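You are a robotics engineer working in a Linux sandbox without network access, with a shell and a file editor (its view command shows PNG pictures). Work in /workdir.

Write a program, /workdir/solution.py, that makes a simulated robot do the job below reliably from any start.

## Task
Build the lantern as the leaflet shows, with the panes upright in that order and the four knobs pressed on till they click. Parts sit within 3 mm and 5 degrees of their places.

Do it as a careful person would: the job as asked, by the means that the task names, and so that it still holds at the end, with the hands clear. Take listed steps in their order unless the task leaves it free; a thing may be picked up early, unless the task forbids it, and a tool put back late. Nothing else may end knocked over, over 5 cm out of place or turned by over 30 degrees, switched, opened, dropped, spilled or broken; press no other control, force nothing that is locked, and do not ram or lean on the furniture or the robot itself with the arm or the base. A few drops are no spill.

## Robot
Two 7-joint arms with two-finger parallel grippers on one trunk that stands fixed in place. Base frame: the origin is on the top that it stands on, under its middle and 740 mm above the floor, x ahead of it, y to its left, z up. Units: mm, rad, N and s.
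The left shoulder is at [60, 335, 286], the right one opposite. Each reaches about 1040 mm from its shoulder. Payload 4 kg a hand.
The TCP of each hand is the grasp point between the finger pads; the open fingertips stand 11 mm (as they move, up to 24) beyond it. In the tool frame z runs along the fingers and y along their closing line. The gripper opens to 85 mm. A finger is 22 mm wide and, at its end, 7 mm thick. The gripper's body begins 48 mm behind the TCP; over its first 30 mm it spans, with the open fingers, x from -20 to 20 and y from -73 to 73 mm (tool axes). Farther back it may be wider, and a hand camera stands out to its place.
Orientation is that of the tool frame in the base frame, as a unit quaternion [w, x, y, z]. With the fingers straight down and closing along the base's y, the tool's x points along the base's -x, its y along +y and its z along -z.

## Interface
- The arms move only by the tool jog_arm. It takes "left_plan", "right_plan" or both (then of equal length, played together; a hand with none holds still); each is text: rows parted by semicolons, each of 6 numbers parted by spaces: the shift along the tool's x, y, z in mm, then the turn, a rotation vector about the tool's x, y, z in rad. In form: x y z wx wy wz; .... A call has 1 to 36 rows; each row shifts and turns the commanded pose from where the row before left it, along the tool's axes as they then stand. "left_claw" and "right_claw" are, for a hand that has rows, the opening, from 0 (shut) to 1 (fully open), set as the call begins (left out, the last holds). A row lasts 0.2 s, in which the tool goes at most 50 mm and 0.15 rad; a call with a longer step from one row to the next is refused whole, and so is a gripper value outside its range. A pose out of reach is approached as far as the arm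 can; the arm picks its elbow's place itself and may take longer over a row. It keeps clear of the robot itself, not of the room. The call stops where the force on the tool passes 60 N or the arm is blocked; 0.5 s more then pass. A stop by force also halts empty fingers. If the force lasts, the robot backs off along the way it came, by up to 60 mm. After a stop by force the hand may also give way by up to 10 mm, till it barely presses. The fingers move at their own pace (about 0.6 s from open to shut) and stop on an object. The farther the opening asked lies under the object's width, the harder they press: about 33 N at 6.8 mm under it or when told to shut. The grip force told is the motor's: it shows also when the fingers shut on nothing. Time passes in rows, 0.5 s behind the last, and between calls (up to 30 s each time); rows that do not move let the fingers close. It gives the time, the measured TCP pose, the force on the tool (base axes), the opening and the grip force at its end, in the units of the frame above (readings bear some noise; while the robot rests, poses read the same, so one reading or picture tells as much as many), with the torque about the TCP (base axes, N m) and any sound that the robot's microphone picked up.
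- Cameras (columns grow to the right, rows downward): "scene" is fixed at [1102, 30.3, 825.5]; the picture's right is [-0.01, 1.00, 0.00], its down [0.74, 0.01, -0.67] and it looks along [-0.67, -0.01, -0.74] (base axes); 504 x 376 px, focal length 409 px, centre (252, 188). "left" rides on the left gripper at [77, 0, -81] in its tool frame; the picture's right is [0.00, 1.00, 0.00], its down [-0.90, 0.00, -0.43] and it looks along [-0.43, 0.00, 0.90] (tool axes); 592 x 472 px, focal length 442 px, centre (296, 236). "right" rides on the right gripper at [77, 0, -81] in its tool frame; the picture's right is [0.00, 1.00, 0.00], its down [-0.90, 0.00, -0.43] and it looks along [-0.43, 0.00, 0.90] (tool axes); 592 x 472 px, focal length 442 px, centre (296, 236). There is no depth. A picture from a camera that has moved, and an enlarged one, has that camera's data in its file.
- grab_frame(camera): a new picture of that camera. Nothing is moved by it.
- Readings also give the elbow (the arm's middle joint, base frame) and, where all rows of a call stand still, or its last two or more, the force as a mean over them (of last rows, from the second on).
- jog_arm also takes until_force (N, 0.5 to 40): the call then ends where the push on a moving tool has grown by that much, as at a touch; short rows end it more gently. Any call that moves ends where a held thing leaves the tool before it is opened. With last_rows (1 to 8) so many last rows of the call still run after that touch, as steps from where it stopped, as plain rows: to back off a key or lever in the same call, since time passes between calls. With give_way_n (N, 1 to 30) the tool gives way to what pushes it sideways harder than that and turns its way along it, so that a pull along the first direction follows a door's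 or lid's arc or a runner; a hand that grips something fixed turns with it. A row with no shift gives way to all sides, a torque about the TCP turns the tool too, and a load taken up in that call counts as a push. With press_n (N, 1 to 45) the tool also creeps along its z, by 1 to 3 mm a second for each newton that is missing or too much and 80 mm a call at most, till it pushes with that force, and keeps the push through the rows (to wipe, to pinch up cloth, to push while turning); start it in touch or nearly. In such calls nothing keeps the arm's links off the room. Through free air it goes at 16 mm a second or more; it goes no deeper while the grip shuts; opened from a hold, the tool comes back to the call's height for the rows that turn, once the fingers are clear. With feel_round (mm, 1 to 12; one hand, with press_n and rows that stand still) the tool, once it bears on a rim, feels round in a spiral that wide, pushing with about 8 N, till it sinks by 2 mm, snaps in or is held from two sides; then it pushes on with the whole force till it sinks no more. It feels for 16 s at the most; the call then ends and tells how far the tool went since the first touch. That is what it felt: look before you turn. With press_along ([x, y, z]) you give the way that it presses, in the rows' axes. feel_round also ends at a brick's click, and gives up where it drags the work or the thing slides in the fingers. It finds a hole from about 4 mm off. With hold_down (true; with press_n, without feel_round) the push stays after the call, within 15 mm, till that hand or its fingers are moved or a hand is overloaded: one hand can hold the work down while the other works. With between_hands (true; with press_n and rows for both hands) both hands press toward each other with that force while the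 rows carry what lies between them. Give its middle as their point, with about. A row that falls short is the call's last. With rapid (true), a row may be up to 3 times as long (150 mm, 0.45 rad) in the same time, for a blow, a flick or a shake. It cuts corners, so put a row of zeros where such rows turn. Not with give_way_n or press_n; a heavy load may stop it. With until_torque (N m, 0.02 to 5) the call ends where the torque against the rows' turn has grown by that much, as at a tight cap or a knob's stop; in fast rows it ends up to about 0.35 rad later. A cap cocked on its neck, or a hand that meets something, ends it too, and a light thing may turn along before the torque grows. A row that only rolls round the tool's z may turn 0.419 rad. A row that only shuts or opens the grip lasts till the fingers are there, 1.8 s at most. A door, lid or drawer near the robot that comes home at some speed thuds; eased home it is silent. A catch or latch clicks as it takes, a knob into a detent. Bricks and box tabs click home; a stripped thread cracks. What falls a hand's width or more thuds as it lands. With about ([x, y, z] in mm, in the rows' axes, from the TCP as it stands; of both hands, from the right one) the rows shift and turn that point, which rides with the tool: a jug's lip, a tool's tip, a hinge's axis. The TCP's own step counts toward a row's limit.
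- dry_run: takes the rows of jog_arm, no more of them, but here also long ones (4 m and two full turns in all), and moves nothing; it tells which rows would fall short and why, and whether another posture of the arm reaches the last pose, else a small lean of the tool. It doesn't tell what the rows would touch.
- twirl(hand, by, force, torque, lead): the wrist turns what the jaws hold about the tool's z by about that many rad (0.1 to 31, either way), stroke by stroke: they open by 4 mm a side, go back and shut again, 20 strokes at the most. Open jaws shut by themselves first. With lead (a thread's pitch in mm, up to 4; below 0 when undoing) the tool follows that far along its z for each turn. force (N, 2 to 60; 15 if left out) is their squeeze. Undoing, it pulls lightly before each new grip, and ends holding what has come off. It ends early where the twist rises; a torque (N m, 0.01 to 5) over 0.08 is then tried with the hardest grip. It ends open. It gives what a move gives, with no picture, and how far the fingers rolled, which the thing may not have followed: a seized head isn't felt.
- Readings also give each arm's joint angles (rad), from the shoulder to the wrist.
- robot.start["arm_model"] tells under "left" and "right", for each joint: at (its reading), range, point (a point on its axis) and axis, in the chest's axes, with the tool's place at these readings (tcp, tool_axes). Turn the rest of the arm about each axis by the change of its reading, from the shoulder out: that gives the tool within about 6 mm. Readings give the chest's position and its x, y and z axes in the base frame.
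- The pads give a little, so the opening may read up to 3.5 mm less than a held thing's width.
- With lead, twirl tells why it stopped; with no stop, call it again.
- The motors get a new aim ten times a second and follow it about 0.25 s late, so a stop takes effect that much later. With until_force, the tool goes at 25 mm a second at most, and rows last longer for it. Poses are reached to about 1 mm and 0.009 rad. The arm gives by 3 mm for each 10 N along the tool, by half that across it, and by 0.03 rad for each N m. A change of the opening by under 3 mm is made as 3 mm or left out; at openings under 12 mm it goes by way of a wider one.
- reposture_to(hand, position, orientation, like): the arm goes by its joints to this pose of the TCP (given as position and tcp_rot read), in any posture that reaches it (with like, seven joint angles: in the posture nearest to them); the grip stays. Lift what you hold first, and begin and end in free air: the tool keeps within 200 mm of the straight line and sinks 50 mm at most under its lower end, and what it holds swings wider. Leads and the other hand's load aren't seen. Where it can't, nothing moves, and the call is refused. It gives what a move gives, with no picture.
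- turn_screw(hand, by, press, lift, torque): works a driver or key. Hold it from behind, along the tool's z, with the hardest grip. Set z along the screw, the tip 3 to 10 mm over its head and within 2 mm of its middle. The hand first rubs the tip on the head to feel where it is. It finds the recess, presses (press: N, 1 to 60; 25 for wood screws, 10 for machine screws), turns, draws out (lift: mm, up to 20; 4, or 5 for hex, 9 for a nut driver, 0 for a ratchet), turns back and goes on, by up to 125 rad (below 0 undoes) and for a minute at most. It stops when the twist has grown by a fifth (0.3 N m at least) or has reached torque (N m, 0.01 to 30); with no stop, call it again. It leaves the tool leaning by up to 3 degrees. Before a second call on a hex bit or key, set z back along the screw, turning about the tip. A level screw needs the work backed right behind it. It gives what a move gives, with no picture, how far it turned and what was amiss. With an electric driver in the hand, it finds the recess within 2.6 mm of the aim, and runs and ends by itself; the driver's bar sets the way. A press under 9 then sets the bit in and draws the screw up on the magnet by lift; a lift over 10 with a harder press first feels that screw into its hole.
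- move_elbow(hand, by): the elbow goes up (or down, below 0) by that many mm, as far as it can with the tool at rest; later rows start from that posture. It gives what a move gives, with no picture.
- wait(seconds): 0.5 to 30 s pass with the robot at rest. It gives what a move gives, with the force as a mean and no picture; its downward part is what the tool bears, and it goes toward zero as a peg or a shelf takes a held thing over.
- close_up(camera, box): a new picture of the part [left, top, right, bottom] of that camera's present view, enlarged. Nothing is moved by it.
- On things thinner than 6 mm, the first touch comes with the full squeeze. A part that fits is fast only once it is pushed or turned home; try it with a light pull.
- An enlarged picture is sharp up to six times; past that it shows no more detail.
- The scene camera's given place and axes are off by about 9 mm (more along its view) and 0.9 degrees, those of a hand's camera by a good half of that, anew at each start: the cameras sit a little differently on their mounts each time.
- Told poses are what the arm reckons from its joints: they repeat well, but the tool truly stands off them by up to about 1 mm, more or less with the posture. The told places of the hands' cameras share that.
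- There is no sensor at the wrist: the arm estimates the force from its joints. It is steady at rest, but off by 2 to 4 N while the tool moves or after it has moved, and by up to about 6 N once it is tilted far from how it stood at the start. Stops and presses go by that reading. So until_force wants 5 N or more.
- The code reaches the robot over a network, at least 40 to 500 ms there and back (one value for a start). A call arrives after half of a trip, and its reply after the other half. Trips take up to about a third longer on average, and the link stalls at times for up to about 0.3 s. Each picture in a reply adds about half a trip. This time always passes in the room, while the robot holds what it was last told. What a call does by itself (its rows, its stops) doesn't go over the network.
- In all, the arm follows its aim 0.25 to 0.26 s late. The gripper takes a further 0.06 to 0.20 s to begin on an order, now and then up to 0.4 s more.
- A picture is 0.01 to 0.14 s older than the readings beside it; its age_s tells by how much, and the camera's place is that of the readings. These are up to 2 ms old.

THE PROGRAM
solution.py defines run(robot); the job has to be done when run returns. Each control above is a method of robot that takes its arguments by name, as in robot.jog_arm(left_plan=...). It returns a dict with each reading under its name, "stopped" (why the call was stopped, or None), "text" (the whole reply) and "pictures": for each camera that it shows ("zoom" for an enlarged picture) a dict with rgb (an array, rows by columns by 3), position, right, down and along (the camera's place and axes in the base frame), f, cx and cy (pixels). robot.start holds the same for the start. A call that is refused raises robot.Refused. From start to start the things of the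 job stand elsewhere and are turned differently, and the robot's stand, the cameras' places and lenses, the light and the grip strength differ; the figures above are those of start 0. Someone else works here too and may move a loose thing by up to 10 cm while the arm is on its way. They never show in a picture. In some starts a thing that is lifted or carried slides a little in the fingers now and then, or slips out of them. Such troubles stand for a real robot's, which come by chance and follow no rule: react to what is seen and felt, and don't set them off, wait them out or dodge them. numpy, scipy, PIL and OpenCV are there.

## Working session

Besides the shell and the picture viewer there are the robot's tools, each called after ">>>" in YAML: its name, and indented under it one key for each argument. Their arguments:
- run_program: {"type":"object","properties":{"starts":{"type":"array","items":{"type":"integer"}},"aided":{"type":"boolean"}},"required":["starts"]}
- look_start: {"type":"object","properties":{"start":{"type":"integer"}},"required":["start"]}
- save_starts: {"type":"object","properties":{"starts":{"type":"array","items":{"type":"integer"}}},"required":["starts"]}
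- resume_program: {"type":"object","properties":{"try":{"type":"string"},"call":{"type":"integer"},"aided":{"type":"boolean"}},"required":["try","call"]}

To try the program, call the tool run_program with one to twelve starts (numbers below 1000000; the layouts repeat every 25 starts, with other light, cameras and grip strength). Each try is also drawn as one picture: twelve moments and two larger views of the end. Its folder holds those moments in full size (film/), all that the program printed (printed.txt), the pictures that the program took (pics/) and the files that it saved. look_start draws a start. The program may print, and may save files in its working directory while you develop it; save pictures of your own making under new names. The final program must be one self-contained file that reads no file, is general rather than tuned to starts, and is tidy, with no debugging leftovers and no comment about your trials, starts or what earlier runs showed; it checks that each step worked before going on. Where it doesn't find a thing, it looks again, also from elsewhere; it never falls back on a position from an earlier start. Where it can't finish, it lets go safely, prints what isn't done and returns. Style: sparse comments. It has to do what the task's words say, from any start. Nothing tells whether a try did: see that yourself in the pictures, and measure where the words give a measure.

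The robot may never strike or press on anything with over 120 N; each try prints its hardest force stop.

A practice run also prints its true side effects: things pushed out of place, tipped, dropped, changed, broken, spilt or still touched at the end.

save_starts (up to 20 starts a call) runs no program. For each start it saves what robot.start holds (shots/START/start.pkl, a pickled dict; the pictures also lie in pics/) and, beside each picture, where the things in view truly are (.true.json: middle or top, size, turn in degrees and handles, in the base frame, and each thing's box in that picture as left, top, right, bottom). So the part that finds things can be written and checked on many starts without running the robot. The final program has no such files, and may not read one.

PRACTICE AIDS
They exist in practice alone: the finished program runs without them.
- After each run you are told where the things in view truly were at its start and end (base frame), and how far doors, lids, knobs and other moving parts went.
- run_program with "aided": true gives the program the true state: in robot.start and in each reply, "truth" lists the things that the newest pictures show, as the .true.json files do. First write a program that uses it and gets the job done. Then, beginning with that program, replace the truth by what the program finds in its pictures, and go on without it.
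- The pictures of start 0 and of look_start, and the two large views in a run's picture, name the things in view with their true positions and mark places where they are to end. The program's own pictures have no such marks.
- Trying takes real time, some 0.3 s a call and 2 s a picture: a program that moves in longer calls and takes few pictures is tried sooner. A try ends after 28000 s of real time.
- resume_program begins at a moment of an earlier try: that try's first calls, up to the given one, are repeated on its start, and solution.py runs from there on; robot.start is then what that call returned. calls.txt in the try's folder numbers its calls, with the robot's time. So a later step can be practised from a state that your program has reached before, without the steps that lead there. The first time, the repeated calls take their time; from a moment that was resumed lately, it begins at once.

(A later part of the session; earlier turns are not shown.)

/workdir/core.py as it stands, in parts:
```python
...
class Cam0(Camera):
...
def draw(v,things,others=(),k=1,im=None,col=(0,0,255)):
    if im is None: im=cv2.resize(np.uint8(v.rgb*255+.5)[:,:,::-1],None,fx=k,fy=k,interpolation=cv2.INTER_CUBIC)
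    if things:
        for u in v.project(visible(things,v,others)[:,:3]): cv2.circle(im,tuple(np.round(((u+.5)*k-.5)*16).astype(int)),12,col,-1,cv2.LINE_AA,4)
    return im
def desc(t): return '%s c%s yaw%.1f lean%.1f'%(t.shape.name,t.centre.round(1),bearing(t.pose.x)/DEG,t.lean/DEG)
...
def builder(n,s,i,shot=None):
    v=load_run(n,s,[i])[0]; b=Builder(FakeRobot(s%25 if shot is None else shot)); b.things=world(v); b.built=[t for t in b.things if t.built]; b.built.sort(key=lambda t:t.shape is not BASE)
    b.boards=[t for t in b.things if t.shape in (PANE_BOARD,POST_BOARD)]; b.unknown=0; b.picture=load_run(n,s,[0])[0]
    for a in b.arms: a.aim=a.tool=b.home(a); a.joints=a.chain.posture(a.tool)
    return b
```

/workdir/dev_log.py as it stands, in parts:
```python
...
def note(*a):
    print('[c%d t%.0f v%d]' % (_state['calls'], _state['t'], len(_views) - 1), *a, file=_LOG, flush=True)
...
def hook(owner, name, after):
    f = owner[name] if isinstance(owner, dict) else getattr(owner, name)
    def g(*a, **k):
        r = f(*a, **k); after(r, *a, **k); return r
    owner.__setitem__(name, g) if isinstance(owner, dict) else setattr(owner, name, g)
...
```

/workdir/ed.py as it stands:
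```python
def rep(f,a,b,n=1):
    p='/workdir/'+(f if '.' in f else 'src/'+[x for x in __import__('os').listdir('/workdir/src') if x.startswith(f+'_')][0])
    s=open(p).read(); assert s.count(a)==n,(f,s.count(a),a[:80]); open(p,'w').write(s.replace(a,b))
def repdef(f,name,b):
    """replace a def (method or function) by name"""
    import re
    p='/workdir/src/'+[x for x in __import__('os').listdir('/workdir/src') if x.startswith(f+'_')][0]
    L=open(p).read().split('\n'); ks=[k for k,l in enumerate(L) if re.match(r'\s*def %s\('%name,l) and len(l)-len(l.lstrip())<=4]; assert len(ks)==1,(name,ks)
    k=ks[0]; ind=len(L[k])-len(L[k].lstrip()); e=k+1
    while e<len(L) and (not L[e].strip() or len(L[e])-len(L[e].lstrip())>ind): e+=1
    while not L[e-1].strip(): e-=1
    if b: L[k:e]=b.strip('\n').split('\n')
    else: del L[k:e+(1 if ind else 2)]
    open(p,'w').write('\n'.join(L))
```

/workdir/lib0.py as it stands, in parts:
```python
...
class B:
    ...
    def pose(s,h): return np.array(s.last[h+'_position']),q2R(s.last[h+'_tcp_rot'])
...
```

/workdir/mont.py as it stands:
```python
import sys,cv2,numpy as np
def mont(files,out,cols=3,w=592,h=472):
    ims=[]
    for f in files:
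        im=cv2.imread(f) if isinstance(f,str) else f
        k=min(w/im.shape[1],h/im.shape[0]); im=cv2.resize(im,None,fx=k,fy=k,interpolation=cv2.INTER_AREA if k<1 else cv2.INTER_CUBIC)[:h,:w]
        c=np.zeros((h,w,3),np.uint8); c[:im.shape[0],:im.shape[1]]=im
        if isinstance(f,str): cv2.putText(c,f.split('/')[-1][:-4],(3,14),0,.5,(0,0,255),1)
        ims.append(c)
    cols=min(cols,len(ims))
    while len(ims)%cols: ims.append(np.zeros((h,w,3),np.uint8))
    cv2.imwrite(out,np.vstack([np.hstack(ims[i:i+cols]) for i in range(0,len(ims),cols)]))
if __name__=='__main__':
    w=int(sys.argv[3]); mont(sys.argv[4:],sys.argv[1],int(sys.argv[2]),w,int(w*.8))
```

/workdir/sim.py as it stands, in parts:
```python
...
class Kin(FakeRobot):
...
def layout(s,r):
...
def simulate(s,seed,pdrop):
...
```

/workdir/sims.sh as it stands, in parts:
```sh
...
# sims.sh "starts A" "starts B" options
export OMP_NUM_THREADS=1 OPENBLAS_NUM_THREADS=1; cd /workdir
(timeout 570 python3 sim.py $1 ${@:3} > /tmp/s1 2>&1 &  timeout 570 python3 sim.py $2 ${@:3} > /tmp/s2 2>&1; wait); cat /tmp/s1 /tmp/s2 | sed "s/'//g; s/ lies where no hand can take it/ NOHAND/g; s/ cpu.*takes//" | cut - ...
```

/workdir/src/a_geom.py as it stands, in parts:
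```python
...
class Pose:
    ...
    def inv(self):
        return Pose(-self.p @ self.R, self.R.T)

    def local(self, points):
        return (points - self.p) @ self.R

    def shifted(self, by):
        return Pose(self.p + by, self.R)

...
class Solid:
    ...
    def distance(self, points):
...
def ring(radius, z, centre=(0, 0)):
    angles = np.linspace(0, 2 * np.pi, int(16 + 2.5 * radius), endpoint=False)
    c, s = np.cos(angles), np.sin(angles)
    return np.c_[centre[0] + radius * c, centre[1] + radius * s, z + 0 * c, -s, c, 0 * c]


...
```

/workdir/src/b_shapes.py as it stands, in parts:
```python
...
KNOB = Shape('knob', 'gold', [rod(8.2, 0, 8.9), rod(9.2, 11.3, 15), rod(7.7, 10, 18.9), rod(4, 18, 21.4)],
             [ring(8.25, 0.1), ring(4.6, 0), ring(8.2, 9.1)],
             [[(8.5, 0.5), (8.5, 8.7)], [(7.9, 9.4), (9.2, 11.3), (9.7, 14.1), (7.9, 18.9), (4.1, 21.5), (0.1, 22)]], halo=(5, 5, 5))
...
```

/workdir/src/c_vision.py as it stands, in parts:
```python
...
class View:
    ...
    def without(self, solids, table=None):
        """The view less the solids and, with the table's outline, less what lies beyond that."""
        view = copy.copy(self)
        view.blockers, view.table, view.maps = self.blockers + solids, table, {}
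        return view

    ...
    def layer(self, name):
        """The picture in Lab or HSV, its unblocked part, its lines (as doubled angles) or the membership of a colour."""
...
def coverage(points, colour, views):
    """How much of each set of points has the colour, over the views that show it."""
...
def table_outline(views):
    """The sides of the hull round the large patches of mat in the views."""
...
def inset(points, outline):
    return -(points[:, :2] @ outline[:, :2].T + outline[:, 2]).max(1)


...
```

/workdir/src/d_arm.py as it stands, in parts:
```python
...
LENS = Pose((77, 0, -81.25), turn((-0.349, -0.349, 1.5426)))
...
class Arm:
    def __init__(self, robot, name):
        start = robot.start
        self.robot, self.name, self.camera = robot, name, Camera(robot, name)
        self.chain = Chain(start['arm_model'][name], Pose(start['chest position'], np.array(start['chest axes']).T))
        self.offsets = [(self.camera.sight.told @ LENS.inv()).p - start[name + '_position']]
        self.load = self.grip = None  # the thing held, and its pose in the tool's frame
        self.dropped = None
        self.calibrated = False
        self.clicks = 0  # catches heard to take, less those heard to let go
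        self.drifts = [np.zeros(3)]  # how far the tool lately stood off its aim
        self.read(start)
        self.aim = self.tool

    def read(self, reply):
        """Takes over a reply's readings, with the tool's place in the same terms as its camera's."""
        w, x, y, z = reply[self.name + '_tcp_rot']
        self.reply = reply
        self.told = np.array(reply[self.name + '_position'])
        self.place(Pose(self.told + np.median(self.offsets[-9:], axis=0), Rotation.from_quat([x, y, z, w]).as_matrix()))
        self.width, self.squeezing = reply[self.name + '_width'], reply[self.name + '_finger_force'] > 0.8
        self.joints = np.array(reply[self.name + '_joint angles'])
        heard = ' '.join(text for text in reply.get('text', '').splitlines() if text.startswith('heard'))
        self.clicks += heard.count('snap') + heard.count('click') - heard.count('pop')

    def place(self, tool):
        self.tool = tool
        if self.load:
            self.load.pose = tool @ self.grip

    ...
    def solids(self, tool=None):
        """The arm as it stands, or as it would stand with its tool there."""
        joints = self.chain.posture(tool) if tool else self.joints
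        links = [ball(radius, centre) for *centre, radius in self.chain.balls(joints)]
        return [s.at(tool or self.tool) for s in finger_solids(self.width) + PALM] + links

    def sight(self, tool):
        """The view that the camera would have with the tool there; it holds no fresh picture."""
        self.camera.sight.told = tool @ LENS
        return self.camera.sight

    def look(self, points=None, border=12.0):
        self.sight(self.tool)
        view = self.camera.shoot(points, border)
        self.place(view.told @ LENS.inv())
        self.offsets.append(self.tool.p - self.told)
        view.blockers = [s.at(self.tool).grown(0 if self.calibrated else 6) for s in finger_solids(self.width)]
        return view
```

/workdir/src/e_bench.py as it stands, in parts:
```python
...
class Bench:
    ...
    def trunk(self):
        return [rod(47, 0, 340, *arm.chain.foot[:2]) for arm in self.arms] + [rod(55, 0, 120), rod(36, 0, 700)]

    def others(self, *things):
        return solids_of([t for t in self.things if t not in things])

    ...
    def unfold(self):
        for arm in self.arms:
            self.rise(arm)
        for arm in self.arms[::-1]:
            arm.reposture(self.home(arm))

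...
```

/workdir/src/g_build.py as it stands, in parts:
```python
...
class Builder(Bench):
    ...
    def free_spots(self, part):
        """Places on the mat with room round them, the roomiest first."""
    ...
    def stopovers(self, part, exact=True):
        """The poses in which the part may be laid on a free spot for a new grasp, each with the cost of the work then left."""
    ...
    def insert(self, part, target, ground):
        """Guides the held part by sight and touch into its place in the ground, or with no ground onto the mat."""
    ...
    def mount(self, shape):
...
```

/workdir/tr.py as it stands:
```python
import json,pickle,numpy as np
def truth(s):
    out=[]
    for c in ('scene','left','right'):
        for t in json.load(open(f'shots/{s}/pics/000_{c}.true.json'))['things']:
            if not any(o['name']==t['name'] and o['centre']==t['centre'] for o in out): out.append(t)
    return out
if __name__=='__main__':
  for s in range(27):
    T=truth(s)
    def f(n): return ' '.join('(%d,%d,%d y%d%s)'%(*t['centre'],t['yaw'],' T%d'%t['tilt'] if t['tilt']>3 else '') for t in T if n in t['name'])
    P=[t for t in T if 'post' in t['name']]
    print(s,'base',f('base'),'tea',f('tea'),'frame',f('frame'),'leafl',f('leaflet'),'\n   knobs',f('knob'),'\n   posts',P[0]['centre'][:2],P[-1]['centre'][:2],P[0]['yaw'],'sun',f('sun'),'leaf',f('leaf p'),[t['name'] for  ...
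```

```bash
cd /workdir && cat > /tmp/e.py <<'E'
import sys; sys.path.insert(0,'/workdir')
from ed import *
rep('d','''        self.offsets = [(self.camera.sight.told @ LENS.inv()).p - start[name + '_position']]
''','''        self.offsets, self.bias = [], np.zeros(3)
''')
rep('d','''        self.read(start)
        self.aim = self.tool
''','''        self.read(start)
        self.reconcile(self.camera.sight)
        self.aim = self.tool
''')
rep('d','''self.told + np.median(self.offsets[-9:], axis=0), Rot''','''self.told + self.bias, Rot''')
rep('d','''    def place(self, tool):
''','''    def reconcile(self, view):
        """Places the tool by its camera. Their told places differ by a shift in the base frame and one in the tool's."""
        tool = view.told @ LENS.inv()
        self.offsets.append(np.c_[np.eye(3), tool.R, tool.p - self.told])
        rows = np.vstack(self.offsets + [np.eye(6, 7) * (0.3, 0.3, 0.7, 0.1, 0.1, 0.1, 0)])
        shift = np.linalg.lstsq(rows[:, :6], rows[:, 6], rcond=None)[0][3:]
        self.bias = np.median(np.array(self.offsets[-9:]) @ np.r_[0, 0, 0, -shift, 1], axis=0)
        self.place(tool.shifted(-tool.R @ shift))

    def place(self, tool):
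''')
rep('d','''        self.place(view.told @ LENS.inv())
        self.offsets.append(self.tool.p - self.told)
''','''        self.reconcile(view)
''')
E
python3 /tmp/e.py; cat >> dev_run.py <<'E'
hook(Arm, 'reconcile', lambda r, a, v: len(a.offsets) % 10 or note('  lens', a.name, a.tool.local(v.told.p) - LENS.p, a.bias, a.tool.p - a.told - a.bias))
E
cat dev_run.py | cut -c1-200; cat build.py; cat sims.sh; ./sims.sh "0" "6"
```

```text
def _off(part, t):
    d = t.inv() @ part.pose
    return d.p, rotvec(d.R) / DEG
hook(Builder, 'plan', lambda r, b, p: r and note('plan', p.shape.name, r.arm.name, 'tilt', round(between(r.grasp.hand.z, -Z) / DEG), r.grasp.exact, r.grasp.hand.p, r.opening, r.arm.chain.polar(r.pose 
hook(Builder, 'take', lambda r, b, p: note('took', desc(p), 'width', b.arm.width, b.arm.reply[b.arm.name + '_finger_force']))
hook(Builder, 'gauge', lambda r, b, v: note('  gauge', len(v), round(r, 2), (b.arm.grip @ b.grasp.hand) @ (Z * 12) - Z * 12, rotvec((b.arm.grip @ b.grasp.hand).R) / DEG))
_line_up = Builder.line_up
def line_up(b, p, t, d, tol):
    note('  off', *_off(p, t), 'drift', b.arm.drifts[-1], len(b.arm.drifts)); return _line_up(b, p, t, d, tol)
Builder.line_up = line_up
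hook(Builder, 'watch', lambda r, b, p, g: g and note('  watch', len(r), desc(g[0]), [round(fit(copies(g), [v], level(.01, .01, .01), 1, b.others(*g)), 2) for v in r]))
hook(Builder, 'lower', lambda r, b, p, t, d: note('  lower', r is None, *(_off(p, t) if r is None else [np.array([0, 0, r - d])])))
hook(globals(), 'likeliest_hole', lambda r, m, s: m and note('  hole', r, 'last miss', m[-1], 'sight', s))
hook(Builder, 'press', lambda r, b, *a: note('PRESSED', b.all_clicked()))
hook(Builder, 'put', lambda r, b, p: note('PUT', bool(r), desc(p), *_off(p, min(b.seats(p.shape), key=lambda s: apart(s, p.pose)))))
hook(Arm, 'jog', lambda r, a, p, w=None, **k: 'press_n' in k and note('  pressed', k['press_n'], a.tool.p, a.reply[a.name + '_wrist_force'], a.width))
hook(Arm, 'travel', lambda r, a, g, *x, **k: r and apart(a.tool, g) > 4 and note('  arrived off', a.tool.p - g.p, twist_between(a.tool, g)))
def _save(r, b, *a):
    S = dict(things=[(t.shape.name, t.pose.p, t.pose.R) for t in b.things], built=[b.things.index(t) for t in b.built], boards=[b.things.index(t) for t in b.boards], arm=b.arms.index(b.arm),
             arms=[(a.camera.mount.p, a.camera.mount.R, a.calibrated, a.offsets, a.aim.p, a.aim.R, {k: v for k, v in a.reply.items() if k != 'pictures'}) for a in b.arms], scene=(b.scene.mount.p, b.sc
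             start=b.arm.robot.start, calls=_state['calls'])
    pickle.dump(S, open('state%04d.pkl' % _state['calls'], 'wb')); note('STATE', len(b.built))
hook(Builder, 'mount', _save); hook(Bench, 'survey', _save)
_run = run
def run(robot):
    robot = Spy(robot)
    if RESUME:
        S = pickle.loads(RESUME); robot.start = S['start']; _state['calls'] = S['calls']
        def survey(b):
            names = {s.name: s for s in STEPS + PANES + [FRAME, KNOB] + [BASE, LEAFLET, POST_BOARD, PANE_BOARD]}
            b.things = [Thing(names[n], Pose(p, R)) for n, p, R in S['things']]
            b.built, b.boards, b.arm, b.unknown = [b.things[k] for k in S['built']], [b.things[k] for k in S['boards']], b.arms[S['arm']], 0
            for a, (p, R, c, o, ap, aR, reply) in zip(b.arms, S['arms']):
                a.camera.mount, a.calibrated, a.offsets, a.aim = Pose(p, R), c, o, Pose(ap, aR); a.read(reply); a.clicks = 0
            b.arm.clicks = max(0, sum(t.shape is KNOB for t in b.built) - 1)
            b.scene.mount = Pose(*S['scene']); b.picture = b.scene.sight.without([]); b.picture.rgb = b.scene.balanced(S['picture']) if S['picture'].dtype == np.uint8 else S['picture']
        Builder.survey, Builder.unfold = survey, lambda b: None
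    try: _run(robot)
    except Exception:
        import traceback; note(traceback.format_exc()); print(traceback.format_exc()[-700:])
    note('END cpu', time.process_time())
DROPS = {}
_travel = Arm.travel
def travel(a, goal, solids, *x, **k):
    share = a.load and DROPS.get(a.load.shape.name, []) and DROPS[a.load.shape.name].pop(0)
    if not share: return _travel(a, goal, solids, *x, **k)
    def jog(poses, width=None):
        n = max(1, int(share * len(poses))); Arm.jog(a, poses[:n]); note('TROUBLE TESTDROP', desc(a.load))
        Arm.jog(a, poses[n - 1:n] * 2 + poses[n:n + 2], a.width + 12); raise a.loss()
    a.jog = jog
    try: return _travel(a, goal, solids, *x, **k)
    finally: del a.jog
Arm.travel = travel
def _follows(ok, a, path, solids):
    q = a.joints
    for pose in path * bool(ok): q = a.chain.solve(q, pose)
    a.foreseen = q
hook(Arm, 'follows', _follows)
def _elbow(r, a, g, *x, **k):
    if r:
        d = norm(a.chain.forward(a.foreseen)[1][3] - a.chain.forward(a.joints)[1][3])
        if d > 30: note('  elbow off', round(d), a.foreseen, a.joints)
hook(Arm, 'travel', _elbow)
_persist = Builder.persist
def persist(b, step, tries):
    def logged():
        try: return step()
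        except Trouble: raise
        except Exception:
            import traceback; note('TROUBLE EXC', traceback.format_exc()[-900:].replace(chr(10), ' | ')); raise
    return _persist(b, logged, tries)
Builder.persist = persist
hook(Arm, 'reconcile', lambda r, a, v: len(a.offsets) % 10 or note('  lens', a.name, a.tool.local(v.told.p) - LENS.p, a.bias, a.tool.p - a.told - a.bias))
import sys,glob,base64,zlib
src=''.join(open(f).read() for f in sorted(glob.glob('src/*.py')))
args=sys.argv[1:]
if args[:1]==['dev']:
    state=args[1:]; args=['dev_log.py','dev_run.py']
    src+='\n\nimport base64, zlib\nRESUME = '+('zlib.decompress(base64.b64decode(%r))'%base64.b64encode(zlib.compress(open(state[0],'rb').read())) if state else 'None')+'\n'
for f in args: src+='\n\n'+open(f).read()
open('solution.py','w').write(src)
compile(src,'solution.py','exec')
#!/bin/bash
# sims.sh "starts A" "starts B" options
export OMP_NUM_THREADS=1 OPENBLAS_NUM_THREADS=1; cd /workdir
(timeout 570 python3 sim.py $1 ${@:3} > /tmp/s1 2>&1 &  timeout 570 python3 sim.py $2 ${@:3} > /tmp/s2 2>&1; wait); cat /tmp/s1 /tmp/s2 | sed "s/'//g; s/ lies where no hand can take it/ NOHAND/g; s/ cpu.*takes//" | cut -c1-260
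Traceback (most recent call last):
  File "/workdir/sim.py", line 131, in <module>
    for s in [int(a) for a in sys.argv[1:] if a.isdigit()]: simulate(s,int(opt.get(seed,0)),float(opt.get(drop,0)))
                                                            ~~~~~~~~^^^^^^^^^^^^^^^^^^^^^^^^^^^^^^^^^^^^^^^^^^^^^^^^^^^
  File "/workdir/sim.py", line 85, in simulate
    b.unknown=0; b.calibrate(); b.build(); b.leave(); res=ok
                                ~~~~~~~^^
  File "/workdir/src/g_build.py", line 452, in build
    self.mount(shape)
    ~~~~~~~~~~^^^^^^^
  File "/workdir/src/g_build.py", line 445, in mount
    part = self.persist(attempt, 16)
  File "/workdir/src/g_build.py", line 424, in persist
    return step()
  File "/workdir/src/g_build.py", line 439, in attempt
    self.take(part)
    ~~~~~~~~~^^^^^^
  File "/workdir/src/g_build.py", line 189, in take
    name, seen, plan = part.shape.name, part.pose, self.plan(part)
                                                   ~~~~~~~~~^^^^^^
  File "/workdir/sim.py", line 97, in <lambda>
    o=getattr(c,n); setattr(c,n,lambda *a,**k:f(o,*a,**k))
                                              ~^^^^^^^^^^
  File "/workdir/sim.py", line 102, in plan
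    try: r=o(p,*a)
           ~^^^^^^
  File "/workdir/src/g_build.py", line 174, in plan
    return planner.plan(arms, lambda grasp: self.places(part, grasp))
           ~~~~~~~~~~~~^^^^^^^^^^^^^^^^^^^^^^^^^^^^^^^^^^^^^^^^^^^^^^
  File "/workdir/src/f_plan.py", line 110, in plan
    for own, taking, placing, arm, grasp, picks, places in sorted(self.options(arms, places_for, poses), key=lambda o: sum(o[:3])):
                                                           ~~~~~~^^^^^^^^^^^^^^^^^^^^^^^^^^^^^^^^^^^^^^^^^^^^^^^^^^^^^^^^^^^^^^^^^
  File "/workdir/src/f_plan.py", line 98, in options
    placing = (costs + lean_cost(hands.z @ places.R[:, 2].T)).min(1)
                                           ~~~~~~~~^^^^^^
IndexError: too many indices for array: array is 1-dimensional, but 2 were indexed
6 ok t725 15 {knob stop: 1}
```

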